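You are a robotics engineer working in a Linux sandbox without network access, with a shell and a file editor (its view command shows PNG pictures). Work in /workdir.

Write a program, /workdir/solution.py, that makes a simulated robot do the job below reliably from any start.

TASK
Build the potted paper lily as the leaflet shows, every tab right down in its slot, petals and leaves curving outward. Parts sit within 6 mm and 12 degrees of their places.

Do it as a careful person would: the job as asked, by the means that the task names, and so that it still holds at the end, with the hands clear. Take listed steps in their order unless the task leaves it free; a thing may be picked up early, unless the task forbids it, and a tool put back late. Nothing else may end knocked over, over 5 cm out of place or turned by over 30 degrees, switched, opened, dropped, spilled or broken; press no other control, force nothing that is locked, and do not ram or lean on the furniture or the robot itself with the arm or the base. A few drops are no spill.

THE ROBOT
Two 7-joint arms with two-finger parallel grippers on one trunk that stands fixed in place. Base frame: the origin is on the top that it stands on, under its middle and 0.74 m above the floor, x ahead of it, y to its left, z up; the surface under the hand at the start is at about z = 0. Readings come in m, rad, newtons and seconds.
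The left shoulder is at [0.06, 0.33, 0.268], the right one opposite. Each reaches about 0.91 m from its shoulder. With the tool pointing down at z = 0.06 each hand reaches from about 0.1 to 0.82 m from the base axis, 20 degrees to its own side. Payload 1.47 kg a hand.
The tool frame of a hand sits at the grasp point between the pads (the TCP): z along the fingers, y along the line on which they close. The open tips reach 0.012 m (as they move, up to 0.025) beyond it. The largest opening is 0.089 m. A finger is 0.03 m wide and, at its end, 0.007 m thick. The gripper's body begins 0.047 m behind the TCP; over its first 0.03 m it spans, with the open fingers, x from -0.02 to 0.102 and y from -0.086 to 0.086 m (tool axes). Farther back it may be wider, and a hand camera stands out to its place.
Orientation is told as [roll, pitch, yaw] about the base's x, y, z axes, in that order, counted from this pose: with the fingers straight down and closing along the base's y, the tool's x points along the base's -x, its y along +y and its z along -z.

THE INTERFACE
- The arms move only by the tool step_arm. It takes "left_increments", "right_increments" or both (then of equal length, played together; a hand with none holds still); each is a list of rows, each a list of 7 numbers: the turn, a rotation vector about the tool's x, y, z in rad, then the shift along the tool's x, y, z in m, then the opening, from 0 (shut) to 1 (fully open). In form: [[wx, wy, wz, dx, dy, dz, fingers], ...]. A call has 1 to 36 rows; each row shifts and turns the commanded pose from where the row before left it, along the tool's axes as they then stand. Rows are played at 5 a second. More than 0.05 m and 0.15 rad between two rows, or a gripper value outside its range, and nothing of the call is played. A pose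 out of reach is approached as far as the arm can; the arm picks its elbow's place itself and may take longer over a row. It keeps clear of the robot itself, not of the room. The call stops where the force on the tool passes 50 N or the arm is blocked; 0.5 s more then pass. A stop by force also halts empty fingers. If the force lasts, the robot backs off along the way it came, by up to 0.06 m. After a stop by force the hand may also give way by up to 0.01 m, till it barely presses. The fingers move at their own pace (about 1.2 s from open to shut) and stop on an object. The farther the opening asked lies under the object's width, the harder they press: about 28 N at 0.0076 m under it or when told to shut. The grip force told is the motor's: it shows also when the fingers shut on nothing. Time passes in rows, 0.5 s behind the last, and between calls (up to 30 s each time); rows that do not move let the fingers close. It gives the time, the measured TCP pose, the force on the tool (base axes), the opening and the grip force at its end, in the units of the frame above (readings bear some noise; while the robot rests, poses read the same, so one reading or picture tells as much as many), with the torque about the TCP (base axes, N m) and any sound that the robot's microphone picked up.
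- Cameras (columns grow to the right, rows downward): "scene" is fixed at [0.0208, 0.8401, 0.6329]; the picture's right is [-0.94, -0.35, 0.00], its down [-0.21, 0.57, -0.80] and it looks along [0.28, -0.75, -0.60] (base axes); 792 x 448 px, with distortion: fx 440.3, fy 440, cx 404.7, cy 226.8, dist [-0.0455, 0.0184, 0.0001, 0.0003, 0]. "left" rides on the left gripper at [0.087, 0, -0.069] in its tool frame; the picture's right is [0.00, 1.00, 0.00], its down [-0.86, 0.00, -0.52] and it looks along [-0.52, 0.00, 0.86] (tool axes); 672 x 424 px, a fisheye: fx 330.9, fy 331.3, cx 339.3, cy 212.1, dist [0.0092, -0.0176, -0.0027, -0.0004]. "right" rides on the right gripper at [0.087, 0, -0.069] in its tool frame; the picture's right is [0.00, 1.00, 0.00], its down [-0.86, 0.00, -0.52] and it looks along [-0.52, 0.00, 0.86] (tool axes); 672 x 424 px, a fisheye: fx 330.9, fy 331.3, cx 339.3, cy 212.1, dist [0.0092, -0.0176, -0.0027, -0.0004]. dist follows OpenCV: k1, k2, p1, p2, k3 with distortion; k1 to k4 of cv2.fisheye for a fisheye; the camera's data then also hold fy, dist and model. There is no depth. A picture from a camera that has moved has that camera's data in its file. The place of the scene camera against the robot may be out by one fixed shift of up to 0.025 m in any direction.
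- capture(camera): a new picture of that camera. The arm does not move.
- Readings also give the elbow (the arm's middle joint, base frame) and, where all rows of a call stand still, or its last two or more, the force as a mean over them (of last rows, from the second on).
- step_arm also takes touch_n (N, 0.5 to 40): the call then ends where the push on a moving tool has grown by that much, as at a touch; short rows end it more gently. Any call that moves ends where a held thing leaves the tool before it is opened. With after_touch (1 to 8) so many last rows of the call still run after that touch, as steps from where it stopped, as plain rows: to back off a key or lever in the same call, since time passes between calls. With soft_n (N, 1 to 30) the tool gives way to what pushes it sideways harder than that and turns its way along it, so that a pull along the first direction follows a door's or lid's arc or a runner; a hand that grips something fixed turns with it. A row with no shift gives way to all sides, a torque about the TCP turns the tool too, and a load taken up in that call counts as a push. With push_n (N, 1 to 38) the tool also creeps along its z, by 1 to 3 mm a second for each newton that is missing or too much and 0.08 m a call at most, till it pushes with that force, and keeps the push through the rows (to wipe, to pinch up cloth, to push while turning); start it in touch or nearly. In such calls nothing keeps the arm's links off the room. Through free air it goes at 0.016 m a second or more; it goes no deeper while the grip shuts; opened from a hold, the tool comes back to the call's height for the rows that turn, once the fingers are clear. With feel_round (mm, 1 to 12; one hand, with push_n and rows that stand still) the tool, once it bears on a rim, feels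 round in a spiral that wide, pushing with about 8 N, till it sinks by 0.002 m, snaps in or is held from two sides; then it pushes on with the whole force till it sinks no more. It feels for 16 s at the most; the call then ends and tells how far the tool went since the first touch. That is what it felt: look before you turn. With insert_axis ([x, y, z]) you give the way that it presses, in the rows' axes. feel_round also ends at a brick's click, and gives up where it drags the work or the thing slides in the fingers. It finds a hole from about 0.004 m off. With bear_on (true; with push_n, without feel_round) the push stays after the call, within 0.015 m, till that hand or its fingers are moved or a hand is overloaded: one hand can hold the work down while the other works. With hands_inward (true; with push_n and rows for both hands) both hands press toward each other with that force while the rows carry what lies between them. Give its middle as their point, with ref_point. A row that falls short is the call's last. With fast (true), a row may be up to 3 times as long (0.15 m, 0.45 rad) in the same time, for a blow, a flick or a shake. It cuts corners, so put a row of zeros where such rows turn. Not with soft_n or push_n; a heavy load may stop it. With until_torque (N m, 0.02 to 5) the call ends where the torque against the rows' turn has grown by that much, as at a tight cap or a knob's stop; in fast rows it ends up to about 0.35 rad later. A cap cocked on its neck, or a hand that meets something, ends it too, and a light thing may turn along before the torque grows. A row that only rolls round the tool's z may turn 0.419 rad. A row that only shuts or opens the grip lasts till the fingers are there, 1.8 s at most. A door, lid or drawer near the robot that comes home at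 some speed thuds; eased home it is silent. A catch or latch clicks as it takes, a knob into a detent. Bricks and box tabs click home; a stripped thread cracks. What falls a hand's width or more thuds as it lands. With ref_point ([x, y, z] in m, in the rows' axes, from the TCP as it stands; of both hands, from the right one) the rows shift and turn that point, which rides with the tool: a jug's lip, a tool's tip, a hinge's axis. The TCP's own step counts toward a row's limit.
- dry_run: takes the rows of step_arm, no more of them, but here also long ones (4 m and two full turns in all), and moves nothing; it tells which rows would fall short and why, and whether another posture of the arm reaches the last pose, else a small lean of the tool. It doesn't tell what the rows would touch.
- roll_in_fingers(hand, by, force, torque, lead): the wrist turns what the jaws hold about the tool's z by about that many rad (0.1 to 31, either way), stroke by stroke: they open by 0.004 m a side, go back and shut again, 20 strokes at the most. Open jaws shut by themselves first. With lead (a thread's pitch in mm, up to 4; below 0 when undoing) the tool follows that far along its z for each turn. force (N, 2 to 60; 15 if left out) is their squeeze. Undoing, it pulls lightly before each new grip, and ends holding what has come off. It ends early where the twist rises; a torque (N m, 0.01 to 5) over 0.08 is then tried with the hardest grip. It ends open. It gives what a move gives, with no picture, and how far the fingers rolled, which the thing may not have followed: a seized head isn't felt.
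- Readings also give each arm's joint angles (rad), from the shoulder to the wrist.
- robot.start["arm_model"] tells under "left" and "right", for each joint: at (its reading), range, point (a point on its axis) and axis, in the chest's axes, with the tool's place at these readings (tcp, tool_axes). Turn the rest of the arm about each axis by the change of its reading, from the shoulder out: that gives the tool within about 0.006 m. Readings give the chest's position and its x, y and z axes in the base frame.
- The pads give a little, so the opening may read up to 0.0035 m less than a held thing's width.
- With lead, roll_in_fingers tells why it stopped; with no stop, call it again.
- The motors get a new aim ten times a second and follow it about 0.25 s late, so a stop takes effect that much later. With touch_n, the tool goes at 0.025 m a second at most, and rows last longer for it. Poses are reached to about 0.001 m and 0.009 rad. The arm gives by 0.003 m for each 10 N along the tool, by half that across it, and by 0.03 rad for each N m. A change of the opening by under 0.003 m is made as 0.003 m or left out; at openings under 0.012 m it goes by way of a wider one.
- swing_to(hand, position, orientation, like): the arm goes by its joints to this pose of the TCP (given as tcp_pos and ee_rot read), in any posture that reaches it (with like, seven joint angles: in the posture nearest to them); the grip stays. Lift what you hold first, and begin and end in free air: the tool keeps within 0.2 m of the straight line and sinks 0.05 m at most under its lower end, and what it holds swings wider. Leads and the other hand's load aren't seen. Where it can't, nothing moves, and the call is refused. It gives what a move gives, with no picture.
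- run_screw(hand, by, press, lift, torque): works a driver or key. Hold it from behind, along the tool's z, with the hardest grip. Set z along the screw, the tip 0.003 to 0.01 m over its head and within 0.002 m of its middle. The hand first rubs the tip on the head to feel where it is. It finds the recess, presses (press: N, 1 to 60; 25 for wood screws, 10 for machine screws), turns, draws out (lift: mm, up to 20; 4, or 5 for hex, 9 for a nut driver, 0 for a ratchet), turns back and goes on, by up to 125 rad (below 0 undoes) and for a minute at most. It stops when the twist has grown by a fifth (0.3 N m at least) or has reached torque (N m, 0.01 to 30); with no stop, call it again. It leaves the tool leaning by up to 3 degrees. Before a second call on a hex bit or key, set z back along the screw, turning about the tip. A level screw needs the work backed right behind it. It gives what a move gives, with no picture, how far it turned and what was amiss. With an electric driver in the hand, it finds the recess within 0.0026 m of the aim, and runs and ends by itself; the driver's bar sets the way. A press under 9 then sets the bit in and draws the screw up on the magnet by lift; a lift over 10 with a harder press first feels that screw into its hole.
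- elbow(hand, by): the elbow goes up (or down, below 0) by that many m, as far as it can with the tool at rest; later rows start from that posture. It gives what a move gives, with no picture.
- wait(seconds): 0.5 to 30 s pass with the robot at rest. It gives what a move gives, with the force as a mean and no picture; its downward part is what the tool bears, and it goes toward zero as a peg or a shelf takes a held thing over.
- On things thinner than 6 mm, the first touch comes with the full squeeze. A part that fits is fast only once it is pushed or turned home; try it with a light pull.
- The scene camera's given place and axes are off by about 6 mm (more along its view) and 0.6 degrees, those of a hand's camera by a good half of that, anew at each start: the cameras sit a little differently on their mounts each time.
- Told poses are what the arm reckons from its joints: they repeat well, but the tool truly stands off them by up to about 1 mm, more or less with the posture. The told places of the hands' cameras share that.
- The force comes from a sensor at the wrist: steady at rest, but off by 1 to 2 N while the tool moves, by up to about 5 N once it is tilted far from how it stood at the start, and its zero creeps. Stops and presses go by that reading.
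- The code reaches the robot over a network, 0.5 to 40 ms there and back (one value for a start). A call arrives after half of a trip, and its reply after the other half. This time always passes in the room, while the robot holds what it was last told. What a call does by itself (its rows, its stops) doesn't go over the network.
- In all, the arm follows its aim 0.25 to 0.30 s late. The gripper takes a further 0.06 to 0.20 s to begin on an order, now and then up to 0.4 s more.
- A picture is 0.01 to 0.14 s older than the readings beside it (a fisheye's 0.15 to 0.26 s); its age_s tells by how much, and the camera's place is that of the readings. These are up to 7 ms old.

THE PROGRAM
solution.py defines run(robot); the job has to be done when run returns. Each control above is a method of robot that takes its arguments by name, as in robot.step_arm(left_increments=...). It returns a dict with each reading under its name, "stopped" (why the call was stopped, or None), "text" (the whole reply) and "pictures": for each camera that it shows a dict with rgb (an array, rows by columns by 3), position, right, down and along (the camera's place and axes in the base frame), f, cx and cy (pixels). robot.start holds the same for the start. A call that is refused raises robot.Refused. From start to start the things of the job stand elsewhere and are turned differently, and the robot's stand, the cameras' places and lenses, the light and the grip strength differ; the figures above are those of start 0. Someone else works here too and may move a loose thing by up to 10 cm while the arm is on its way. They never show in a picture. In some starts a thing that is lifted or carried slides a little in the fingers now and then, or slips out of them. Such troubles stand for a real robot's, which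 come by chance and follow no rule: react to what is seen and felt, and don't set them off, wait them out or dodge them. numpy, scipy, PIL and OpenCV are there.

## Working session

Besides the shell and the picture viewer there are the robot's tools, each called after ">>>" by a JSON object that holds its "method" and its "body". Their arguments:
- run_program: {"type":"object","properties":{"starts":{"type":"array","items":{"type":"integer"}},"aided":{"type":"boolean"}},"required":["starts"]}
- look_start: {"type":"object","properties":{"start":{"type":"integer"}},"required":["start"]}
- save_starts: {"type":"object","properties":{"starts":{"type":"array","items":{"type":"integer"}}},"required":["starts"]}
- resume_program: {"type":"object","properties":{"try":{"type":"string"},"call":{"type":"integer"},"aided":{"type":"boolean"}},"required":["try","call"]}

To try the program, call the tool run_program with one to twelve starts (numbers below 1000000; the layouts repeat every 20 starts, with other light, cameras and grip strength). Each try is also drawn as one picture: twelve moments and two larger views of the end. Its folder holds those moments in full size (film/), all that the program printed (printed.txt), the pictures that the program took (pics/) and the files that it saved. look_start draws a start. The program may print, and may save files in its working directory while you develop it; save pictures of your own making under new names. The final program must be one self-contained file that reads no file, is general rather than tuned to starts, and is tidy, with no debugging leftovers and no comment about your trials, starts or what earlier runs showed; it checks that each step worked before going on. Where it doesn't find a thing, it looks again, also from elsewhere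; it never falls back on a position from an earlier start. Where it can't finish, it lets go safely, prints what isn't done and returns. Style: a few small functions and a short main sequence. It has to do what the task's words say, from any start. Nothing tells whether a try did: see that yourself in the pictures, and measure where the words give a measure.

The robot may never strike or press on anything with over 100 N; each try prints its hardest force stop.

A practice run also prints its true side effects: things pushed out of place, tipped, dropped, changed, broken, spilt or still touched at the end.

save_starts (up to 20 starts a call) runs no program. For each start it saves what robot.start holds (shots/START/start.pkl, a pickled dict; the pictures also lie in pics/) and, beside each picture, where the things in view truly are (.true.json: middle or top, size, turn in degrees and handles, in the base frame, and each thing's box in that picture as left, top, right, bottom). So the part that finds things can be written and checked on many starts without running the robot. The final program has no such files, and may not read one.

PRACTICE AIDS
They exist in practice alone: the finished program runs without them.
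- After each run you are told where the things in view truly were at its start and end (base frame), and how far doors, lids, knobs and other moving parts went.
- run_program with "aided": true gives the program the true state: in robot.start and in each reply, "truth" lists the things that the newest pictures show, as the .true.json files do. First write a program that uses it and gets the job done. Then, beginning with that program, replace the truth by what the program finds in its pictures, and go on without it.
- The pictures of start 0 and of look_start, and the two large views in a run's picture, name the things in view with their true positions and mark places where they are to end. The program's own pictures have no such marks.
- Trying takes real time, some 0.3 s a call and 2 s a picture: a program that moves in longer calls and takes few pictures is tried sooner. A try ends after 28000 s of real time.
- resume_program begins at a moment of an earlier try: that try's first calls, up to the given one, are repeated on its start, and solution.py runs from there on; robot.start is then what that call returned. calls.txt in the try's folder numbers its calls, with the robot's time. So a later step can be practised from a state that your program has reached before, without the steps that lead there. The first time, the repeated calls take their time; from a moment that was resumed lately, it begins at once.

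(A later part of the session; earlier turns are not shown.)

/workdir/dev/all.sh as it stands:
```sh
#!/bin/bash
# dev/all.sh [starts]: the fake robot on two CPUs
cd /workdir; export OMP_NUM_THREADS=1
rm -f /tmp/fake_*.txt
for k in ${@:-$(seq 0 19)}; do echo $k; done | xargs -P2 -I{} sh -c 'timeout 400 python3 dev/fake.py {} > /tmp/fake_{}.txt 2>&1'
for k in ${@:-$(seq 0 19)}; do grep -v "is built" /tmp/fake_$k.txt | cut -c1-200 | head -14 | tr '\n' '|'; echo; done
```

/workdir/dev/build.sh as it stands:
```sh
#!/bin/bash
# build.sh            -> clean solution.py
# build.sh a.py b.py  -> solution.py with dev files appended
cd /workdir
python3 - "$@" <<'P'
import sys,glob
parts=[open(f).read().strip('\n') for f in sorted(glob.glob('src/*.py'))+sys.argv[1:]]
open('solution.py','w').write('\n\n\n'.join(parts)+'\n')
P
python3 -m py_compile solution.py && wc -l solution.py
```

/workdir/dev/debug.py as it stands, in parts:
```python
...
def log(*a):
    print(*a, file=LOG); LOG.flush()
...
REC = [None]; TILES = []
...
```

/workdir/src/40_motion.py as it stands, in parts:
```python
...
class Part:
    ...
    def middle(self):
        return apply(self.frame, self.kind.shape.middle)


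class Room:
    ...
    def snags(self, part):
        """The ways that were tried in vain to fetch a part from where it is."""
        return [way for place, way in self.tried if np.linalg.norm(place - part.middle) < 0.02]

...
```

```bash
cd /workdir && cat src/30_arm.py src/40_motion.py
```

```text
# ---------------------------------------------------------------- the robot's body

def beads(a, b, count, radius):
    return np.c_[np.linspace(a, b, count), np.full(count, radius)]


@functools.cache
def hand_spheres(width):
    """Spheres (x, y, z, radius) that cover a gripper and its camera, in the tool frame."""
    y, z = width / 2, finger_tip(width)
    finger = [beads((-0.0115, y + 0.0035, z - back), (0.0115, y + 0.0035, z - back), 5, 0.0036)
              for back in (0.0035, 0.009, 0.015)]
    finger += [beads((-0.015, y + side, z), (0.015, y + side, z), 3, 0) for side in (0, 0.007)]
    finger += [beads((-0.010, y + 0.006, z - back), (0.010, y + 0.006, z - back), 3, 0.006)
               for back in (0.023, 0.033)]
    finger += [beads((x, y + 0.011, z - 0.046), (x, y + 0.030, z - 0.063), 3, 0.009) for x in (-0.008, 0.008)]
    finger += [beads((-0.007, y + 0.032, z - 0.065), (0.007, y + 0.032, z - 0.065), 2, 0.013),
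               beads((0, y + 0.032, z - 0.065), (0, 0.04, -0.091), 4, 0.013)[1:]]
    finger = np.vstack(finger)
    body = [beads((0, -0.034, -0.068), (0, 0.034, -0.068), 5, 0.023),
            beads((0, -0.022, -0.092), (0, 0.022, -0.092), 3, 0.032),
            beads((0, 0, -0.12), (0, 0, -0.18), 3, 0.046),
            beads((-0.032, 0, -0.09), (-0.035, 0, -0.115), 2, 0.023),
            beads((0.04, 0, -0.115), (0.075, 0, -0.093), 3, 0.013),
            beads((0.092, 0, -0.078), (0.092, 0, -0.078), 1, 0.022)]
    return np.vstack([finger, finger * [1, -1, 1, 1]] + body)


def carried(frames, spheres):
    """The points or spheres as each of these frames carries them."""
    centres = spheres[:, :3] @ frames[..., :3, :3].swapaxes(-1, -2) + frames[..., None, :3, 3]
    return np.concatenate([centres, np.broadcast_to(spheres, centres.shape[:-1] + spheres.shape[1:])[..., 3:]], -1)


def sphere_gap(many, others):
    """For each set of spheres, its least distance to the others."""
    flat = many.reshape(-1, 4)
    gaps = (cdist(flat[:, :3], others[:, :3]) - others[:, 3]).min(1) - flat[:, 3]
    return gaps.reshape(many.shape[:-1]).min(-1)


POLE = np.vstack([beads((0, 0, 0.02), (0, 0, 0.07), 2, 0.05), beads((0.03, 0, 0.1), (-0.1, 0, 0.1), 5, 0.04),
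                  beads((-0.03, 0, 0.12), (-0.17, 0, 0.75), 16, 0.045), [(-0.15, 0, 0.85, 0.09)]])

SPARE = np.array([0.3, 0.2, 0.3, 0.1, 0.3, 0.2, 0.3])
STRAIGHT_ELBOW = 0.5


class Chain:
    """The kinematics of one arm; postures come in arrays of shape (n, 7)."""

    def __init__(self, start, hand):
        model = start["arm_model"][hand]
        chest = pose(start["chest position"], np.array(start["chest axes"]).T)
        self.zero = np.array(model["at"])
        self.low, self.high = np.array(model["range"]).T
        self.low[3] = STRAIGHT_ELBOW
        self.points = apply(chest, model["point"])
        self.axes = unit(np.array(model["axis"]) @ chest[:3, :3].T)
        tool_axes = Rotation.from_matrix(np.array(model["tool_axes"]).T).as_matrix()
        self.tool = chest @ pose(model["tcp"], tool_axes)
        p, a = self.points, self.axes * np.sign(self.axes[0, 2])
        self.column = np.vstack([[*p[0, :2], 0, 0.068], beads(p[0] * [1, 1, 0.12], p[0] * [1, 1, 0.75], 8, 0.053)])
        shoulder, elbow, bend = p[1] + 0.07 * a[1], p[3] - 0.07 * a[3], p[4] - 0.255 * a[4]
        upper = [beads(p[1] - 0.015 * a[1], p[2] - 0.04 * a[2], 5, 0.056),
                 beads(shoulder, shoulder + 0.115 * a[2], 3, 0.058)]
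        fore = [beads(p[3] + 0.015 * a[3], p[3] - 0.015 * a[3], 2, 0.054), beads(elbow, bend - 0.07 * a[3], 3, 0.06),
                beads(bend, bend + 0.11 * a[4], 3, 0.052)]
        neck = beads(p[5] - 0.04 * a[5] - 0.1 * a[4], p[5] - 0.07 * a[5], 3, 0.048)
        wrist = [beads(p[5] - 0.025 * a[5], p[5] + 0.02 * a[5], 2, 0.048),
                 beads(*apply(self.tool, [(0, 0, -0.21), (0, 0, -0.26)]), 2, 0.046)]
        self.links = {1: np.vstack(upper), 3: np.vstack(fore), 4: neck, 5: np.vstack(wrist)}

    def motions(self, q):
        """How each link has moved from where the model tells it."""
        spins = Rotation.from_rotvec(((q - self.zero)[..., None] * self.axes).reshape(-1, 3)).as_matrix()
        steps = np.tile(np.eye(4), (len(q), 7, 1, 1))
        steps[..., :3, :3] = spins.reshape(-1, 7, 3, 3)
        steps[..., :3, 3] = self.points - (steps[..., :3, :3] @ self.points[..., None])[..., 0]
        for joint in range(1, 7):
            steps[:, joint] = steps[:, joint - 1] @ steps[:, joint]
        return steps

    def tool_pose(self, q):
        return self.motions(np.atleast_2d(q))[:, 6] @ self.tool

    def spheres(self, q):
        motions = self.motions(q)
        return np.concatenate([carried(motions[:, joint], spheres) for joint, spheres in self.links.items()], 1)

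    def strain(self, q):
        """How awkward postures are (a leaning elbow, a flipped wrist, joints near their ends), and its slope."""
        over = q - np.clip(q, self.low + 2 * SPARE, self.high - 2 * SPARE)
        weights = np.array([0.15, 0.15, 0.5, 0, 0.05, 0, 0])
        folded = 5 * np.maximum(q[..., 3] - 2.5, 0) ** 2 + 3 * ramp(q[..., 5], 0.5, 0.1)
        return (weights * q ** 2 + 12 * over ** 2).sum(-1) + folded, weights * q + 12 * over

    def solve(self, targets, q, relax=0.25, rounds=45):
        """Postures, sought from q on, that put the tool at the targets, and which of them do."""
        q = np.array(q, float)
        for count in range(rounds):
            motions = self.motions(q)
            tool = motions[:, 6] @ self.tool
            miss = np.c_[targets[:, :3, 3] - tool[:, :3, 3],
                         0.3 * Rotation.from_matrix(targets[:, :3, :3] @ tool[:, :3, :3].swapaxes(1, 2)).as_rotvec()]
            axes = (motions[..., :3, :3] @ self.axes[..., None])[..., 0]
            points = (motions[..., :3, :3] @ self.points[..., None])[..., 0] + motions[..., :3, 3]
            slopes = np.concatenate([np.cross(axes, tool[:, None, :3, 3] - points), 0.3 * axes], 2)
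            ease = -np.clip(relax * self.strain(q)[1], -0.2, 0.2) * (count < rounds - 6)
            wanted = miss - np.einsum("nji,nj->ni", slopes, ease)
            damping = (0.05 * (miss ** 2).sum(1) + 1e-5)[:, None, None] * np.eye(6)
            pull = np.linalg.solve(slopes.swapaxes(1, 2) @ slopes + damping, wanted[..., None])
            step = ease + (slopes @ pull)[..., 0]
            q += step / np.maximum(1, np.abs(step).max(1, keepdims=True) / 0.6)
            q = (q + np.pi) % (2 * np.pi) - np.pi
        return q, np.linalg.norm(miss, axis=1) < 0.3 * MM


# ---------------------------------------------------------------- moving among things

def box(centre, half):
    return shift(*centre), np.array(half)


BOARD = [box((0.045, 0, 0), (0.15, 0.37, 0.008)),
         *(box((-0.055, y, 0), (0.015, 0.095, 0.024)) for y in (0.23, -0.23)),
         *(box((0.095, y, 0), (0.02, 0.02, 0.024)) for y in (0.17, -0.15))]
OUT_OF_BOUNDS = [(shift(0.222, -0.02) @ turn("y", 24) @ shift(0.15, 0, 0.145), np.array([0.15, 0.3, 0.15])),
                 box((0.92, 0, 0), (0.5, 2, 2)), box((0, -1.205, 0), (2, 0.5, 2))]
HEAD = rod((71, 95, 104, 121), (8, 8, 26, 26), GREEN)
POT = Shape([rod((9, 56, 56, 71), (42, 53, 56, 56), ORANGE, sides=24), HEAD])


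@dataclass(eq=False)
class Part:
    kind: Kind
    frame: np.ndarray
    seat: Seat = None
    lost: bool = False

    @property
    def middle(self):
        return apply(self.frame, self.kind.shape.middle)


class Room:
    """What is known of the table: the board, the pot, the parts, and the space to stay out of.

    While the parts are not known, all that is lower than the floor is taken to be in the way.
    """

    def __init__(self):
        self.site = self.board = self.pot = None
        self.parts, self.tried = [], []
        self.floor = 0.1

    @property
    def head(self):
        return apply(self.pot, (0, 0, HEAD_HEIGHT))

    def snags(self, part):
        """The ways that were tried in vain to fetch a part from where it is."""
        return [way for place, way in self.tried if np.linalg.norm(place - part.middle) < 0.02]

    def move_pot(self, pot):
        for part in self.parts:
            part.frame = pot @ inv(self.pot) @ part.frame if part.seat else part.frame
        self.pot = pot

    def distance(self, points, ignore=None):
        """How far points are from everything but one part."""
        flat = x, y, z = np.vstack([*points.reshape(-1, 3).T])
        if self.board is None:
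            return np.min([z - 0.16, np.maximum(z - 0.27, 0.52 - x), 0.68 - x, 0.5 + y], 0).reshape(points.shape[:-1])
        boxes = [(inv(base @ frame), half) for base, things in ((self.board, BOARD), (self.site, OUT_OF_BOUNDS))
                 for frame, half in things]
        beyond = [np.abs(into[:3, :3] @ flat + into[:3, 3:]) - half[:, None] for into, half in boxes]
        radial = np.hypot(x - self.pot[0, 3], y - self.pot[1, 3])
        beyond += [np.array([radial - radius, np.abs(z - height) - half])
                   for radius, height, half in ((0.056, 0, 0.071), (0.009, 0.09, 0.02), (0.026, 0.108, 0.013))]
        gaps = np.min([z, *(np.linalg.norm(np.maximum(b, 0), axis=0) + np.minimum(b.max(0), 0) for b in beyond)], 0)
        for part in self.parts:
            near = np.linalg.norm(flat - part.middle[:, None], axis=0) < np.minimum(gaps, 0.09) + 0.065
            if part is not ignore and near.any():
                gaps[near] = np.minimum(gaps[near], part.kind.shape.tree.query(apply(inv(part.frame), flat.T[near]))[0])
        return gaps.reshape(points.shape[:-1])

    def clearance(self, spheres, ignore=None):
        gaps = np.minimum(self.distance(spheres[..., :3], ignore), spheres[..., 2] - self.floor)
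        return (gaps - spheres[..., 3]).min(-1)


REACH = np.array([0.5, 0.5, 0.35, 0.4, 0.25, 0.3, 0.12])
CARRY_SPACE = box((-0.04, 0, 0), (0.17, 0.45, 0.38))
ELBOW_BACK, ARM_BERTH = -0.125, 0.014
MARGINS = np.array([(25, 40, 20, 0), (25, 40, 20, -100), (25, 40, 20, -np.inf), (14, 22, 8, -np.inf),
                    (7, 11, -np.inf, -np.inf), (7, 2, -np.inf, -np.inf)]) * MM


@dataclass
class Plan:
    """The posture from which an arm follows one of the lines offered to it."""
    cost: float
    index: int
    posture: np.ndarray
    line: np.ndarray


class Arm:
    """One arm with its gripper, its camera and the part that it holds."""

    def __init__(self, robot, readings, room, hand):
        self.robot, self.readings, self.room, self.hand = robot, readings, room, hand
        self.chain = Chain(robot.start, hand)
        self.side = 1 if hand == "left" else -1
        self.aim, self.opening, self.rest = self.tool, self.width, self.posture
        self.mount, self.shunned, self.trail = np.eye(4), np.zeros((0, 7)), []
        self.other = self.load = self.hold = self.grip = None

    def read(self, name):
        return np.array(self.readings[f"{self.hand}_{name}"])

    @property
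    def width(self):
        return float(self.read("width"))

    @property
    def posture(self):
        return self.read("joint angles")

    @property
    def tool(self):
        return pose(self.read("tcp_pos"), Rotation.from_euler("xyz", self.read("ee_rot")).as_matrix()) @ DOWN

    def call(self, control, **arguments):
        try:
            reply = getattr(self.robot, control)(**arguments)
        except self.robot.Refused as refusal:
            raise Refusal(f"{control} was refused: {refusal}") from refusal
        self.readings.update(reply)
        if self.load:
            self.load.frame = self.tool @ self.hold
        if reply.get("stopped"):
            self.aim = self.tool
            raise Setback(f"the {self.hand} arm {reply['stopped']}")
        if "short by" in reply.get("text", ""):
            self.aim = self.tool
            raise Refusal(f"the {self.hand} arm fell short")
        return reply

    def load_shape(self, sway=0.0):
        """Spheres in the tool frame over the held part, which may have swayed by so many radians."""
        cloud = apply(self.hold, self.load.kind.shape.cloud[::5]) if self.load else np.zeros((0, 3))
        return np.c_[cloud, MM + sway * np.linalg.norm(cloud, axis=1)]

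    def hand_shape(self):
        return np.vstack([self.load_shape(), hand_spheres(max(self.opening, self.width))])

    def body(self, posture, hand=None):
        posture = posture[None]
        hand = carried(self.chain.tool_pose(posture), self.hand_shape() if hand is None else hand)
        return np.vstack([self.chain.column, self.chain.spheres(posture)[0], hand[0]])

    def clearance(self, postures, hand, beside, ignore=None):
        """The least gaps in each posture: to the room, and to the robot's body with the spheres beside it."""
        beside, column = (spheres + (spheres[:, 3:] > 0.04) * (0, 0, 0, ARM_BERTH)
                          for spheres in (beside, self.chain.column))
        links, hand = self.chain.spheres(postures), carried(self.chain.tool_pose(postures), hand)
        outer = np.concatenate([links[:, 8:], hand], 1)
        folds = [np.linalg.norm(a[:, :, None, :3] - b[:, None, :, :3], axis=-1) - a[:, :, None, 3] - b[:, None, :, 3]
                 for a, b in ((outer[:, 8:], links[:, :8]), (hand[:, -1:], links[:, 8:19]))]
        to_room = np.minimum(self.room.clearance(hand, ignore), self.room.clearance(links) - 0.012)
        to_body = np.min([sphere_gap(outer, np.vstack([POLE, beside, column])),
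                          sphere_gap(links[:, :8], np.vstack([POLE, beside])), links[:, 9, 0] - ELBOW_BACK,
                          *(fold.min((1, 2)) for fold in folds)], 0)
        return np.c_[to_room, to_body]

    def seeds(self, targets, count):
        """Postures from which to seek each target: the present one and others at random."""
        way = targets[:, :2, 3] - 0.2 * targets[:, :2, 2] - self.chain.points[0, :2]
        seeds = rng.normal((0, -0.2, 0, 1.8, 0, 1.1, 0), (0.3, 0.3, 0.4, 0.4, 1.2, 0.4, 1.7), (len(targets), count, 7))
        seeds[:, 1::4, 3:6] += (0.9, np.pi, -1.6)
        seeds[..., 0] -= np.arctan2(way[:, 1], way[:, 0])[:, None]
        seeds[:, 0] = self.posture
        return seeds.reshape(-1, 7)

    def plan(self, lines, hand=None, costs=0.0, ignore=None, beside=None, margin=MM):
        """The best way to follow one of these lines of tool poses, or None. Hands may differ from line to line."""
        lines = np.array(lines).reshape(len(lines), -1, 4, 4)
        hand = self.hand_shape() if hand is None else np.array(hand)
        hands = np.broadcast_to(hand, (len(lines), *hand.shape[-2:]))
        beside = self.other.body(self.other.rest, hand_spheres(0.06)) if beside is None else beside
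        spheres = np.array([carried(*pair) for pair in zip(lines, hands)])
        gaps = self.room.clearance(np.concatenate([spheres, (spheres[:, 1:] + spheres[:, :-1]) / 2], 1), ignore)
        costs = costs + 0.003 / np.maximum(gaps.min(1), 1e-4)
        fit = np.flatnonzero((gaps.min(1) > margin) & (gaps[:, 0] > 5 * MM))
        fit = fit[sphere_gap(spheres[fit, -1], np.vstack([POLE, beside, self.chain.column])) > 0.01]
        fit = fit[np.argsort(costs[fit])]
        best = None
        for batch in np.array_split(fit, range(40, len(fit), 40))[:6] if len(fit) else []:
            if best and best.cost < costs[batch[0]] + 2.5:
                break
            count = max(8, 60 // len(batch))
            chosen = np.repeat(batch, count)
            q, good = self.chain.solve(lines[chosen, 0], self.seeds(lines[batch, 0], count))
            track = [q]
            for step in range(1, lines.shape[1]):
                q, reached = self.chain.solve(lines[chosen, step], q, 0, 6)
                good &= reached & (np.abs(q - track[-1]).max(1) < 0.5)
                track.append(q)
            track = np.stack(track, 1)
            good &= (np.minimum(track - self.chain.low, self.chain.high - track) > SPARE).all((1, 2))
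            total = costs[chosen] + self.chain.strain(track)[0].max(1)
            total += 0.03 * ((track[:, 0] - self.posture) ** 2).sum(1)
            total += 8 * (cdist(track[:, 0], self.shunned) < 0.5).sum(1)
            for k in np.flatnonzero(good)[np.argsort(total[good])][:60]:
                if best and best.cost < total[k]:
                    break
                gaps = self.clearance(track[k], hands[chosen[k]], beside, ignore).min(0)
                cost = total[k] + 8 * ramp(gaps[1], 0.03, 0)
                if (gaps > (margin, 3 * MM)).all() and (best is None or cost < best.cost):
                    best = Plan(cost, chosen[k], track[k, 0], lines[chosen[k]])
        return best

    def stray(self, posture):
        """A posture near this one, likely with the tool higher up, or one on the way to the arm's rest."""
        if rng.random() < 0.35:
            posture = posture + rng.random() * (self.rest - posture) + rng.normal(0, 0.3, 7)
        else:
            tool, size = self.chain.tool_pose(posture), rng.uniform(0.01, 0.1)
            target = shift(*rng.normal((0, 0, size), 0.7 * size)) @ tool @ shift(z=-0.4 * size)
            posture = self.chain.solve(target, posture[None], 0, 4)[0][0]
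        return np.clip(posture, self.chain.low + 0.08, self.chain.high - 0.08)

    def route(self, goal, detour):
        """Postures by way of which the arm gets to the goal in straight moves of its joints.

        Two trees of paths grow toward each other; the first one begins along the way by which the arm came.
        The margins shrink until a way is found. A part is carried low over the middle of the table, if that can be
        done, so that it stays in reach should it slip.
        """
        hand, beside = self.hand_shape(), self.other.body(self.other.posture)

        def gaps(postures):
            """The arm's gaps to room and body, a swaying part's gap to the room, and that to the carry space's rim."""
            tools, loaded = self.chain.tool_pose(postures), np.ones((len(postures), 2))
            if self.load:
                local = apply(inv(self.room.site @ CARRY_SPACE[0]), tools[:, :3, 3])
                loaded = np.c_[self.room.clearance(carried(tools, self.load_shape(0.25)), self.load),
                               (CARRY_SPACE[1] - np.abs(local)).min(1)]
            return np.c_[self.clearance(postures, hand, beside, self.load), loaded]

        ends = np.array([self.posture, goal])
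        at_ends = gaps(ends)
        if at_ends[1, 1] < 0:
            raise Setback(f"the {self.other.hand} arm is in the way")

        def advance(a, b):
            """The last free posture on the way from a to b, or None. Near the ends, smaller gaps will do."""
            postures = np.linspace(a, b, int(np.linalg.norm((a - b) * REACH) / 0.012) + 3)[1:]
            wanted = (at_ends - 0.3 * np.abs(at_ends) - MM + 1.5 * margins[0] * cdist(postures, ends)[..., None]).min(1)
            free = (gaps(postures) > np.minimum(wanted, margins)).all(1)
            return b if free.all() else postures[free.argmin() // 2] if free[:2].all() else None

        def grow(tree, target):
            """Extends the nearest path of a tree toward the target, and gives the new path or None."""
            path = min(tree, key=lambda path: np.linalg.norm((path[-1] - target) * REACH))
            reached = advance(path[-1], target)
            tree += [] if reached is None else [path + [reached]]
            return None if reached is None else tree[-1]

        for margins in MARGINS:
            if not detour and advance(ends[0], goal) is goal:
                return [goal]
            trees = [[[end]] for end in ends]
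            for earlier in self.trail[:-5:-1]:
                grow(trees[0], earlier)
            for count in range(150):
                tree, opposite = trees[count % 2], trees[1 - count % 2]
                first = grow(tree, self.stray(tree[rng.integers(len(tree))][-1]))
                second = first and grow(opposite, first[-1])
                if second and second[-1] is first[-1]:
                    path = (first + second[-2::-1])[::-1 if count % 2 else 1]
                    way = [0]
                    while way[-1] < len(path) - 1:
                        way.append(next(k for k in range(len(path) - 1 - (len(way) == 1), way[-1], -1)
                                        if k == way[-1] + 1 or advance(path[way[-1]], path[k]) is path[k]))
                    return [path[k] for k in way[1:]]
        raise Setback(f"the {self.hand} arm finds no free way")

    def swing(self, goal, target=None):
        """Goes to a posture through free air, in hops so short that the robot takes the way that was checked."""
        for detour in range(4):
            with contextlib.suppress(Refusal):
                for via in self.route(goal, detour):
                    count = int(np.abs((via - self.posture) * (1, 1, 1, 1, 0.7, 0.7, 0.35)).max() / 0.9) + 1
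                    for posture in np.linspace(self.posture, via, count + 1)[1:]:
                        self.hop(posture, target if np.allclose(posture, goal) else None)
                return
        self.shun(goal)
        raise Setback(f"the {self.hand} arm is refused every way")

    def shun(self, posture):
        """Makes plans avoid a posture that has not worked."""
        self.shunned = np.vstack([self.shunned, posture])

    def hop(self, posture, target=None, halvings=2):
        """One straight move of the joints. If the robot refuses it, it is made in halves, and at last in rows."""
        target = self.chain.tool_pose(posture)[0] if target is None else target
        angles = Rotation.from_matrix((target @ inv(DOWN))[:3, :3]).as_euler("xyz")
        try:
            self.call("swing_to", hand=self.hand, position=target[:3, 3].tolist(), orientation=angles.tolist(),
                      like=posture.tolist())
        except Refusal:
            if halvings:
                self.hop((self.posture + posture) / 2, None, halvings - 1)
                self.hop(posture, target, halvings - 1)
            else:
                self.slide(target, touch_n=10)
        self.aim = target
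        self.trail.append(self.posture)
        if np.abs(posture - self.posture).max() > 0.5 or gap(self.tool, target)[0] > 0.01:
            self.aim = self.tool
            raise Refusal(f"the {self.hand} arm went astray")

    def go(self, plan):
        if plan is None:
            raise Setback(f"the {self.hand} arm cannot get there")
        self.swing(plan.posture, plan.line[0])

    def slide(self, target, pace=0.012, still=0, **guard):
        """Moves the tool in a straight line, by this much a row."""
        shifted, turned = target[:3, 3] - self.aim[:3, 3], untwist(inv(self.aim) @ target)[3:]
        count = int(np.clip(max(np.linalg.norm(shifted) / pace, np.linalg.norm(turned) / 0.08) + 1, 1, 32))
        axes = (self.aim @ twist(np.outer(np.arange(count) / count, np.r_[0, 0, 0, turned])))[:, :3, :3]
        rows = [[*turned / count, *shifted @ a / count] for a in axes] + [[0] * 6] * still
        self.aim = target
        self.play(rows, **guard)

    def play(self, rows, **guard):
        rows = [[*map(float, row), float(min(1, self.opening / 0.089))] for row in rows]
        self.call("step_arm", **{f"{self.hand}_increments": rows}, **guard)

    def jaws(self, width):
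        self.opening = width
        self.play([[0] * 6])

    def park(self):
        if np.abs(self.posture - self.rest).max() > 0.1:
            self.swing(self.rest)

    def snap(self):
        """A picture, with the robot's own body marked as hiding what lies behind it."""
        self.call("wait", seconds=0.5)
        view = View(self.call("capture", camera=self.hand)["pictures"][self.hand], self.mount)
        own = carried(self.tool, hand_spheres(self.width))[:-7]
        view.hide_spheres(np.vstack([own, self.chain.column, POLE[:10],
                                     self.other.body(self.other.posture, hand_spheres(self.other.width))]))
        return view

    def stereo(self):
        """A picture from here, and another from a little aside if there is room for that."""
        views, here = [self.snap()], self.aim
        asides = (0, 0.03, -0.012), (0, -0.03, -0.012), (-0.02, 0, -0.025), (0, 0, -0.03)
        targets = here @ np.array([shift(*aside) for aside in asides])
        postures, reached = self.chain.solve(targets, np.tile(self.posture, (len(targets), 1)), 0, 8)
        gaps = self.clearance(postures, self.hand_shape(), self.other.body(self.other.posture)).min(1)
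        for target in targets[reached & (gaps > 0.012) & (np.abs(postures - self.posture).max(1) < 0.25)][:1]:
            with contextlib.suppress(Refusal):
                self.slide(target)
            views.append(self.snap())
            self.slide(here)
        return views


def sight(target, azimuth, elevation, distance, roll=0):
    """The tool pose from which the hand's camera looks at a point, the fingers above it if it is not rolled."""
    eye = shift(*target) @ turn("z", azimuth) @ turn("y", -elevation) @ shift(distance)
    return eye @ turn("y", -90) @ turn("z", roll - 90) @ inv(CAMERA)
```

```bash
cd /workdir && cat > dev/force_nudge.py <<'E'
# ---- dev only: forces a nudge on lying parts
_ch3, _nudge = choose, nudge
NUDGES = []
def choose(arms, room, seat):
    r = _ch3(arms, room, seat); part = r[0]
    if part.middle[2] < 0.045 and len(NUDGES) < 4 and (not NUDGES or NUDGES[-1] is not seat):
        NUDGES.append(seat)
        while len(room.snags(part)) % 4 != 3: room.tried.append((part.middle, None))
    return r
def nudge(arms, part):
    def where():
        REC[0].capture(camera='scene')
        T = [t for t in REC[0].truth if part.kind.name in t['name']]
        return {t['name']: np.array(t['centre']) for t in REC[0].truth}
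    a = where(); t0 = time.process_time()
    try: _nudge(arms, part)
    finally:
        b = where()
        moved = {k: ((b[k] - a[k]) * 1000).round(1).tolist() for k in a if k in b and np.linalg.norm(b[k] - a[k]) > .001}
        log('!! NUDGE', part.kind.name, part.middle, moved, 'cpu', round(time.process_time() - t0)); print('NUDGE', part.kind.name, part.middle.round(3), moved)
E
(dev/build.sh && timeout 500 dev/all.sh 0 18); dev/build.sh dev/debug.py dev/trouble.py dev/force_nudge.py; cp -r src dev/src_028
```

```text
1668 solution.py
== start 0|   carry 618 [-0.2  -0.29  0.06] [0.16 0.42 0.37] out 0.00|   swings 109 travel 39.0 time 78|
== start 18|   carry 677 [-0.18 -0.39  0.06] [0.23 0.53 0.68] out 0.12|   swings 113 travel 44.0 time 149|
1824 solution.py
```

>>> {"method": "run_program", "body": {"starts": [1403,1425,1448,1470,1492,1514,1537,1559], "aided": true}}

```text
start 1403: the program did not end by itself; ended at 168 s after 94 calls; force stops 0; side effects: none; picture: runs/028_start1403/film.png
truly, at the start (base frame, m): leaf spray middle [0.41, -0.016, 0.035], turned -90.0 degrees; stamen bunch middle [0.458, 0.181, 0.019], turned 100.0 degrees; lily petal middle [0.196, 0.257, 0.011], turned 86.0 degrees; lily petal middle [0.3, 0.405, 0.048], turned 0.0 degrees; lily petal middle [0.221, 0.56, 0.007], turned -70.0 degrees; lily petal middle [0.151, 0.007, 0.008], turned -41.0 degrees; lily petal middle [0.3, -0.055, 0.048], turned 0.0 degrees; lily petal middle [0.111, -0.169, 0.008], turned -12.0 degrees; lily pot middle [0.315, 0.175, 0.065], turned -90.0 degrees; lily project board middle [0.36, 0.175, 0.012], turned -90.0 degrees; lily leaflet middle [0.636, 0.161, 0.133], turned -87.0 degrees
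truly, at the end (base frame, m): leaf spray middle [0.324, 0.081, 0.045], turned 86.0 degrees; stamen bunch middle [0.458, 0.181, 0.019], turned 100.0 degrees; lily petal middle [0.196, 0.257, 0.011], turned 86.0 degrees; lily petal middle [0.3, 0.405, 0.048], turned 0.0 degrees; lily petal middle [0.22, 0.56, 0.008], turned -70.0 degrees; lily petal middle [0.151, 0.007, 0.008], turned -41.0 degrees; lily petal middle [0.3, -0.055, 0.048], turned 0.0 degrees; lily petal middle [0.111, -0.169, 0.008], turned -12.0 degrees; lily pot middle [0.315, 0.175, 0.065], turned -90.0 degrees; lily project board middle [0.36, 0.175, 0.012], turned -90.0 degrees
Trying again: practice: dropped the leaf spray at [0.321 0.027 0.184]

start 1425: the program ran to its end; ended at 2806 s after 1547 calls; force stops 0; side effects: none; picture: runs/028_start1425/film.png
truly, at the start (base frame, m): leaf spray middle [0.41, -0.166, 0.035], turned -90.0 degrees; stamen bunch middle [0.376, 0.159, 0.019], turned -4.0 degrees; lily petal middle [0.3, 0.185, 0.048], turned 0.0 degrees; lily petal middle [0.3, 0.255, 0.048], turned 0.0 degrees; lily petal middle [0.3, 0.325, 0.048], turned 0.0 degrees; lily petal middle [0.174, -0.136, 0.012], turned 12.0 degrees; lily petal middle [0.3, -0.205, 0.048], turned 0.0 degrees; lily petal middle [0.3, -0.275, 0.048], turned 0.0 degrees; lily pot middle [0.315, 0.025, 0.065], turned -90.0 degrees; lily project board middle [0.36, 0.025, 0.012], turned -90.0 degrees; lily leaflet middle [0.639, 0.015, 0.133], turned -93.0 degrees
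truly, at the end (base frame, m): leaf spray middle [0.315, -0.053, 0.076], turned -90.0 degrees; stamen bunch middle [0.315, 0.025, 0.157], turned 135.0 degrees; lily petal middle [0.316, -0.033, 0.145], turned -90.0 degrees; lily petal middle [0.264, 0.055, 0.145], turned 150.0 degrees; lily petal middle [0.366, -0.004, 0.145], turned -30.0 degrees; lily petal middle [0.315, 0.084, 0.145], turned 90.0 degrees; lily petal middle [0.264, -0.004, 0.145], turned -150.0 degrees; lily petal middle [0.363, 0.054, 0.147], turned 30.0 degrees
Trying again: practice: dropped the leaf spray at [ 0.333 -0.084  0.144]
NUDGE leaf spray [ 0.348 -0.032  0.03 ] {'leaf spray': [22.0, 19.0, 1.0]}
Trying again: the leaf spray had to be nudged to where it can be taken
Trying again: the left hand missed the leaf spray
Trying again: the right hand missed the leaf spray
Trying again: the left hand missed the leaf spray
NUDGE leaf spray [ 0.372 -0.03   0.029] {'leaf spray': [12.0, 14.0, 1.0]}
Trying again: the leaf spray had to be nudged to where it can be taken
Trying again: the right hand missed the leaf spray
NUDGE leaf spray [ 0.391 -0.023  0.032] {'leaf spray': [22.0, 29.0, 2.0]}
Trying again: the leaf spray had to be nudged to where it can be taken
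Trying again: the left hand missed the leaf spray
Trying again: the right hand missed the leaf spray
Trying again: the left hand missed the leaf spray
NUDGE leaf spray [0.422 0.002 0.029] {'leaf spray': [46.0, 43.0, 0.0]}
Trying again: the leaf spray had to be nudged to where it can be taken
Trying again: the left hand missed the leaf spray
Trying again: the leaf spray has to be laid where it can be taken better
NUDGE stamen bunch [0.383 0.159 0.022] {'stamen bunch': [2.0, -2.0, 0.0]}
Trying again: the stamen bunch had to be nudged to where it can be taken
Trying again: practice: dropped the stamen bunch at [0.374 0.149 0.082]
Trying again: practice: dropped the petal at [0.366 0.116 0.221]
NUDGE petal [0.409 0.158 0.022] {}
Trying again: the petal had to be nudged to where it can be taken
Trying again: practice: dropped the petal at [0.375 0.251 0.196]
Trying again: the petal slipped from the left hand
Trying again: practice: dropped the petal at [ 0.409 -0.044  0.22 ]
NUDGE petal [ 0.166 -0.155  0.013] {}
Trying again: the petal had to be nudged to where it can be taken
Trying again: the left hand cannot get at the petal
Trying again: the right hand cannot get at the petal
Trying again: the right hand cannot get at the petal
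NUDGE petal [ 0.437 -0.035  0.036] {}
Trying again: the petal had to be nudged to where it can be taken
Trying again: the left hand cannot get at the petal
Trying again: the right hand cannot get at the petal
Trying again: the right hand cannot get at the petal
NUDGE petal [ 0.437 -0.035  0.036] {}
Trying again: the petal had to be nudged to where it can be taken
NUDGE petal [0.42  0.02  0.021] {}
Trying again: the petal had to be nudged to where it can be taken
The lily is built.
real 2901 calls 1547

start 1448: the program ran to its end; ended at 3139 s after 1671 calls; force stops 0; side effects: none; picture: runs/028_start1448/film.png
truly, at the start (base frame, m): leaf spray middle [0.41, -0.166, 0.035], turned -90.0 degrees; stamen bunch middle [0.374, 0.129, 0.019], turned 39.0 degrees; lily petal middle [0.3, 0.185, 0.048], turned 0.0 degrees; lily petal middle [0.3, 0.255, 0.048], turned 0.0 degrees; lily petal middle [0.3, 0.325, 0.048], turned 0.0 degrees; lily petal middle [0.3, -0.135, 0.048], turned 0.0 degrees; lily petal middle [0.3, -0.205, 0.048], turned 0.0 degrees; lily petal middle [0.24, -0.381, 0.032], turned 28.0 degrees; lily pot middle [0.315, 0.025, 0.065], turned -90.0 degrees; lily project board middle [0.36, 0.025, 0.012], turned -90.0 degrees; lily leaflet middle [0.64, -0.01, 0.133], turned -88.0 degrees
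truly, at the end (base frame, m): leaf spray middle [0.316, -0.053, 0.076], turned -90.0 degrees; stamen bunch middle [0.315, 0.025, 0.157], turned 135.0 degrees; lily petal middle [0.411, -0.012, 0.046], turned -16.0 degrees; lily petal middle [0.366, -0.004, 0.145], turned -30.0 degrees; lily petal middle [0.366, 0.054, 0.145], turned 30.0 degrees; lily petal middle [0.315, 0.084, 0.145], turned 90.0 degrees; lily petal middle [0.264, 0.055, 0.145], turned 150.0 degrees; lily petal middle [0.315, -0.033, 0.145], turned -90.0 degrees
Trying again: practice: stand the spray
NUDGE leaf spray [ 0.153 -0.12   0.026] {'leaf spray': [25.0, -55.0, 0.0]}
Trying again: the leaf spray had to be nudged to where it can be taken
Trying again: the left hand missed the leaf spray
Trying again: the leaf spray has to be laid where it can be taken better
NUDGE stamen bunch [0.379 0.134 0.019] {'stamen bunch': [-2.0, 6.0, 0.0]}
Trying again: the stamen bunch had to be nudged to where it can be taken
Trying again: practice: dropped the stamen bunch at [0.426 0.098 0.187]
Trying again: practice: dropped the petal at [0.43  0.005 0.284]
Trying again: practice: dropped the petal at [ 0.303 -0.132  0.135]
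NUDGE petal [0.475 0.015 0.022] {}
Trying again: the petal had to be nudged to where it can be taken
Trying again: practice: dropped the petal at [0.424 0.041 0.221]
Trying again: the petal slipped from the left hand
NUDGE petal [ 0.328 -0.134  0.041] {}
Trying again: the petal had to be nudged to where it can be taken
Trying again: the left hand cannot get at the petal
Trying again: the right hand cannot get at the petal
Trying again: the left hand cannot get at the petal
NUDGE petal [0.379 0.044 0.021] {'leaf spray': [1.0, 0.0, 0.0]}
Trying again: the petal had to be nudged to where it can be taken
Trying again: the right hand cannot get at the petal
Trying again: the left hand cannot get at the petal
Trying again: the right hand cannot get at the petal
NUDGE petal [0.382 0.046 0.021] {}
Trying again: the petal had to be nudged to where it can be taken
Trying again: the left hand cannot get at the petal
Trying again: the right hand cannot get at the petal
Trying again: the right hand cannot get at the petal
NUDGE petal [ 0.39  -0.001  0.021] {}
Trying again: the petal had to be nudged to where it can be taken
Trying again: the left hand cannot get at the petal
Trying again: the right hand cannot get at the petal
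Trying again: the right hand cannot get at the petal
NUDGE petal [ 0.391 -0.008  0.022] {}
Trying again: the petal had to be nudged to where it can be taken
Trying again: the left hand cannot get at the petal
Giving up: the left hand cannot get at the petal
Not done: petal at 300 degrees
real 3421 calls 1671

start 1470: the program ran to its end; ended at 1633 s after 865 calls; force stops 0; side effects: none; picture: runs/028_start1470/film.png
truly, at the start (base frame, m): leaf spray middle [0.41, -0.166, 0.035], turned -90.0 degrees; stamen bunch middle [0.494, -0.088, 0.019], turned -109.0 degrees; lily petal middle [0.3, 0.185, 0.048], turned 0.0 degrees; lily petal middle [0.3, 0.255, 0.048], turned 0.0 degrees; lily petal middle [0.239, 0.423, 0.014], turned -70.0 degrees; lily petal middle [0.3, -0.135, 0.048], turned 0.0 degrees; lily petal middle [0.3, -0.205, 0.048], turned 0.0 degrees; lily petal middle [0.3, -0.275, 0.048], turned 0.0 degrees; lily pot middle [0.315, 0.025, 0.065], turned -90.0 degrees; lily project board middle [0.36, 0.025, 0.012], turned -90.0 degrees; lily leaflet middle [0.644, 0.011, 0.133], turned -89.0 degrees
truly, at the end (base frame, m): leaf spray middle [0.315, -0.053, 0.076], turned -90.0 degrees; stamen bunch middle [0.315, 0.025, 0.157], turned -150.0 degrees; lily petal middle [0.366, 0.055, 0.145], turned 30.0 degrees; lily petal middle [0.264, 0.055, 0.145], turned 150.0 degrees; lily petal middle [0.264, -0.004, 0.145], turned -150.0 degrees; lily petal middle [0.315, -0.033, 0.145], turned -90.0 degrees; lily petal middle [0.315, 0.084, 0.145], turned 90.0 degrees; lily petal middle [0.366, -0.004, 0.145], turned -30.0 degrees
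Trying again: practice: dropped the leaf spray at [ 0.416 -0.212  0.107]
NUDGE leaf spray [ 0.425 -0.153  0.029] {'leaf spray': [9.0, 0.0, -1.0]}
Trying again: the leaf spray had to be nudged to where it can be taken
NUDGE stamen bunch [ 0.493 -0.095  0.02 ] {'stamen bunch': [-2.0, 57.0, 0.0]}
Trying again: the stamen bunch had to be nudged to where it can be taken
Trying again: practice: dropped the stamen bunch at [0.437 0.077 0.135]
Trying again: practice: dropped the petal at [0.29  0.005 0.349]
NUDGE petal [ 0.187 -0.041  0.015] {}
Trying again: the petal had to be nudged to where it can be taken
Trying again: practice: dropped the petal at [ 0.297 -0.069  0.318]
NUDGE petal [ 0.311 -0.118  0.022] {'lily petal': [18.0, -5.0, 0.0]}
Trying again: the petal had to be nudged to where it can be taken
Trying again: practice: dropped the petal at [0.443 0.062 0.254]
Trying again: the petal slipped from the right hand
The lily is built.
real 1919 calls 865

start 1492: the program ran to its end; ended at 2505 s after 1308 calls; force stops 0; side effects: none; picture: runs/028_start1492/film.png
truly, at the start (base frame, m): leaf spray middle [0.41, -0.016, 0.035], turned -90.0 degrees; stamen bunch middle [0.371, 0.312, 0.019], turned -36.0 degrees; lily petal middle [0.192, 0.239, 0.014], turned -71.0 degrees; lily petal middle [0.3, 0.405, 0.048], turned 0.0 degrees; lily petal middle [0.109, 0.456, 0.008], turned -78.0 degrees; lily petal middle [0.3, 0.015, 0.048], turned 0.0 degrees; lily petal middle [0.148, -0.016, 0.008], turned -52.0 degrees; lily petal middle [0.3, -0.125, 0.048], turned 0.0 degrees; lily pot middle [0.315, 0.175, 0.065], turned -90.0 degrees; lily project board middle [0.36, 0.175, 0.012], turned -90.0 degrees
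truly, at the end (base frame, m): leaf spray middle [0.318, 0.099, 0.076], turned -88.0 degrees; stamen bunch middle [0.315, 0.177, 0.157], turned 63.0 degrees; lily petal middle [0.314, 0.235, 0.145], turned 92.0 degrees; lily petal middle [0.367, 0.149, 0.145], turned -28.0 degrees; lily petal middle [0.265, 0.146, 0.145], turned -148.0 degrees; lily petal middle [0.316, 0.118, 0.145], turned -88.0 degrees; lily petal middle [0.263, 0.204, 0.145], turned 152.0 degrees; lily petal middle [0.366, 0.207, 0.145], turned 32.0 degrees
Trying again: practice: stand the spray
NUDGE leaf spray [ 0.341 -0.212  0.03 ] {'leaf spray': [36.0, 32.0, 0.0]}
Trying again: the leaf spray had to be nudged to where it can be taken
Trying again: the leaf spray is not where it should be
Trying again: the leaf spray is not where it should be
Trying again: the leaf spray is not where it should be
NUDGE leaf spray [ 0.377 -0.177  0.03 ] {'leaf spray': [7.0, 2.0, 0.0]}
Trying again: the leaf spray had to be nudged to where it can be taken
Trying again: the leaf spray has to be laid where it can be taken better
Trying again: the leaf spray has to be laid where it can be taken better
Trying again: the leaf spray has to be laid where it can be taken better
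Trying again: the leaf spray has to be laid where it can be taken better
Trying again: the leaf spray has to be laid where it can be taken better
NUDGE stamen bunch [0.378 0.309 0.019] {'stamen bunch': [-4.0, 10.0, 0.0]}
Trying again: the stamen bunch had to be nudged to where it can be taken
Trying again: practice: dropped the stamen bunch at [0.344 0.395 0.31 ]
Trying again: the left hand missed the stamen bunch
NUDGE petal [0.173 0.244 0.017] {}
Trying again: the petal had to be nudged to where it can be taken
Trying again: practice: dropped the petal at [0.473 0.196 0.385]
NUDGE petal [0.394 0.15  0.022] {'lily petal': [0.0, 1.0, 0.0]}
Trying again: the petal had to be nudged to where it can be taken
Trying again: practice: dropped the petal at [ 0.411 -0.011  0.319]
Trying again: the petal slipped from the right hand
Trying again: practice: dropped the petal at [0.379 0.016 0.292]
Trying again: the petal slipped from the right hand
The lily is built.
real 2758 calls 1308

start 1514: the program ran to its end; ended at 2285 s after 1257 calls; force stops 0; side effects: none; picture: runs/028_start1514/film.png
truly, at the start (base frame, m): leaf spray middle [0.41, -0.216, 0.035], turned -90.0 degrees; stamen bunch middle [0.418, 0.002, 0.019], turned -179.0 degrees; lily petal middle [0.3, 0.135, 0.048], turned 0.0 degrees; lily petal middle [0.06, 0.164, 0.008], turned -35.0 degrees; lily petal middle [0.449, 0.379, 0.014], turned 166.0 degrees; lily petal middle [0.168, -0.123, 0.008], turned -20.0 degrees; lily petal middle [0.3, -0.255, 0.048], turned 0.0 degrees; lily petal middle [0.3, -0.325, 0.048], turned 0.0 degrees; lily pot middle [0.315, -0.025, 0.065], turned -90.0 degrees; lily project board middle [0.36, -0.025, 0.012], turned -90.0 degrees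; lily leaflet middle [0.637, -0.008, 0.133], turned -93.0 degrees
truly, at the end (base frame, m): leaf spray middle [0.3, -0.109, 0.076], turned -99.0 degrees; stamen bunch middle [0.314, -0.032, 0.157], turned 4.0 degrees; lily petal middle [0.323, 0.026, 0.145], turned 80.0 degrees; lily petal middle [0.359, -0.069, 0.145], turned -40.0 degrees; lily petal middle [0.259, -0.053, 0.145], turned -160.0 degrees; lily petal middle [0.303, -0.09, 0.145], turned -99.0 degrees; lily petal middle [0.269, 0.007, 0.145], turned 141.0 degrees; lily petal middle [0.368, -0.01, 0.145], turned 20.0 degrees
Trying again: practice: stand the spray
NUDGE leaf spray [0.164 0.085 0.027] {'leaf spray': [1.0, 4.0, 0.0]}
Trying again: the leaf spray had to be nudged to where it can be taken
Trying again: the leaf spray has to be laid where it can be taken better
Trying again: the left hand missed the leaf spray
Trying again: the right hand missed the leaf spray
Trying again: the right hand missed the leaf spray
NUDGE leaf spray [0.319 0.23  0.034] {'leaf spray': [77.0, 72.0, 19.0]}
Trying again: the leaf spray had to be nudged to where it can be taken
NUDGE stamen bunch [0.411 0.002 0.019] {'stamen bunch': [6.0, 61.0, 0.0], 'lily petal': [0.0, 70.0, 0.0]}
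Trying again: the stamen bunch had to be nudged to where it can be taken
Trying again: practice: dropped the stamen bunch at [0.435 0.07  0.094]
Trying again: practice: dropped the petal at [ 0.348 -0.097  0.327]
NUDGE petal [0.462 0.392 0.017] {}
Trying again: the petal had to be nudged to where it can be taken
Trying again: practice: dropped the petal at [ 0.153 -0.079  0.096]
Trying again: the petal slipped from the left hand
Trying again: practice: dropped the petal at [0.224 0.015 0.173]
Trying again: the petal slipped from the left hand
NUDGE petal [ 0.407 -0.055  0.02 ] {}
Trying again: the petal had to be nudged to where it can be taken
Trying again: the petal has to be laid where it can be taken better
Trying again: the petal is not where it should be
Trying again: the hole for the petal at 180 degrees is not where it should be
The lily is built.
real 2521 calls 1257

start 1537: the program ran to its end; ended at 1845 s after 1006 calls; force stops 0; side effects: none; picture: runs/028_start1537/film.png
truly, at the start (base frame, m): leaf spray middle [0.36, -0.266, 0.035], turned -90.0 degrees; stamen bunch middle [0.433, -0.011, 0.018], turned 82.0 degrees; lily petal middle [0.25, 0.085, 0.048], turned 0.0 degrees; lily petal middle [0.25, 0.155, 0.048], turned 0.0 degrees; lily petal middle [0.278, 0.314, 0.008], turned -143.0 degrees; lily petal middle [0.25, -0.235, 0.048], turned 0.0 degrees; lily petal middle [0.25, -0.305, 0.048], turned 0.0 degrees; lily petal middle [0.25, -0.375, 0.048], turned 0.0 degrees; lily pot middle [0.265, -0.075, 0.065], turned -90.0 degrees; lily project board middle [0.31, -0.075, 0.012], turned -90.0 degrees; lily leaflet middle [0.592, -0.034, 0.133], turned -92.0 degrees
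truly, at the end (base frame, m): leaf spray middle [0.265, -0.153, 0.076], turned -90.0 degrees; stamen bunch middle [0.265, -0.075, 0.157], turned -136.0 degrees; lily petal middle [0.316, -0.104, 0.145], turned -30.0 degrees; lily petal middle [0.265, -0.133, 0.145], turned -90.0 degrees; lily petal middle [0.214, -0.045, 0.145], turned 150.0 degrees; lily petal middle [0.214, -0.104, 0.145], turned -150.0 degrees; lily petal middle [0.316, -0.046, 0.145], turned 30.0 degrees; lily petal middle [0.265, -0.016, 0.145], turned 90.0 degrees
Trying again: practice: dropped the leaf spray at [ 0.358 -0.227  0.127]
NUDGE leaf spray [ 0.416 -0.162  0.017] {'leaf spray': [-12.0, -13.0, 6.0]}
Trying again: the leaf spray had to be nudged to where it can be taken
NUDGE stamen bunch [ 0.438 -0.007  0.02 ] {'stamen bunch': [-15.0, 29.0, 1.0]}
Trying again: the stamen bunch had to be nudged to where it can be taken
Trying again: practice: dropped the stamen bunch at [ 0.415 -0.014  0.135]
Trying again: practice: dropped the petal at [ 0.313 -0.198  0.279]
Trying again: practice: dropped the petal at [0.322 0.    0.194]
Trying again: practice: dropped the petal at [ 0.475 -0.586  0.404]
NUDGE petal [0.382 0.04  0.02 ] {}
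Trying again: the petal had to be nudged to where it can be taken
NUDGE petal [ 0.477 -0.5    0.012] {'lily petal': [-14.0, 50.0, 0.0]}
Trying again: the petal had to be nudged to where it can be taken
Trying again: the petal has to be laid where it can be taken better
Trying again: the left hand cannot get at the petal
Trying again: the right hand cannot get at the petal
Trying again: the left hand cannot get at the petal
NUDGE petal [ 0.403 -0.258  0.021] {}
Trying again: the petal had to be nudged to where it can be taken
The lily is built.
real 2145 calls 1006

start 1559: the program ran to its end; ended at 1648 s after 822 calls; force stops 0; side effects: none; picture: runs/028_start1559/film.png
truly, at the start (base frame, m): leaf spray middle [0.41, -0.316, 0.035], turned -90.0 degrees; stamen bunch middle [0.409, -0.22, 0.025], turned -115.0 degrees; lily petal middle [0.156, -0.087, 0.008], turned -31.0 degrees; lily petal middle [0.3, 0.105, 0.048], turned 0.0 degrees; lily petal middle [0.238, 0.291, 0.01], turned -61.0 degrees; lily petal middle [0.3, -0.285, 0.048], turned 0.0 degrees; lily petal middle [0.3, -0.355, 0.048], turned 0.0 degrees; lily petal middle [0.3, -0.425, 0.048], turned 0.0 degrees; lily leaflet middle [0.63, -0.127, 0.133], turned -90.0 degrees; lily pot middle [0.315, -0.125, 0.065], turned -90.0 degrees; lily project board middle [0.36, -0.125, 0.012], turned -90.0 degrees
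truly, at the end (base frame, m): leaf spray middle [0.315, -0.203, 0.076], turned -90.0 degrees; stamen bunch middle [0.315, -0.124, 0.157], turned -14.0 degrees; lily petal middle [0.366, -0.095, 0.145], turned 30.0 degrees; lily petal middle [0.264, -0.096, 0.145], turned 150.0 degrees; lily petal middle [0.315, -0.183, 0.145], turned -90.0 degrees; lily petal middle [0.315, -0.066, 0.145], turned 90.0 degrees; lily petal middle [0.366, -0.154, 0.145], turned -30.0 degrees; lily petal middle [0.264, -0.154, 0.145], turned -150.0 degrees
Trying again: practice: stand the spray
NUDGE leaf spray [0.144 0.111 0.027] {'leaf spray': [-14.0, 24.0, 0.0]}
Trying again: the leaf spray had to be nudged to where it can be taken
NUDGE stamen bunch [ 0.414 -0.214  0.022] {'stamen bunch': [23.0, 0.0, -6.0]}
Trying again: the stamen bunch had to be nudged to where it can be taken
Trying again: practice: dropped the stamen bunch at [ 0.319 -0.003  0.292]
Trying again: practice: dropped the petal at [ 0.325 -0.23   0.265]
Trying again: practice: dropped the petal at [ 0.302 -0.403  0.149]
NUDGE petal [ 0.138 -0.095  0.013] {}
Trying again: the petal had to be nudged to where it can be taken
NUDGE petal [ 0.342 -0.429  0.022] {'lily petal': [-10.0, -11.0, 0.0]}
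Trying again: the petal had to be nudged to where it can be taken
Trying again: practice: dropped the petal at [ 0.219 -0.04   0.193]
Trying again: the petal slipped from the right hand
The lily is built.
real 2096 calls 822
```

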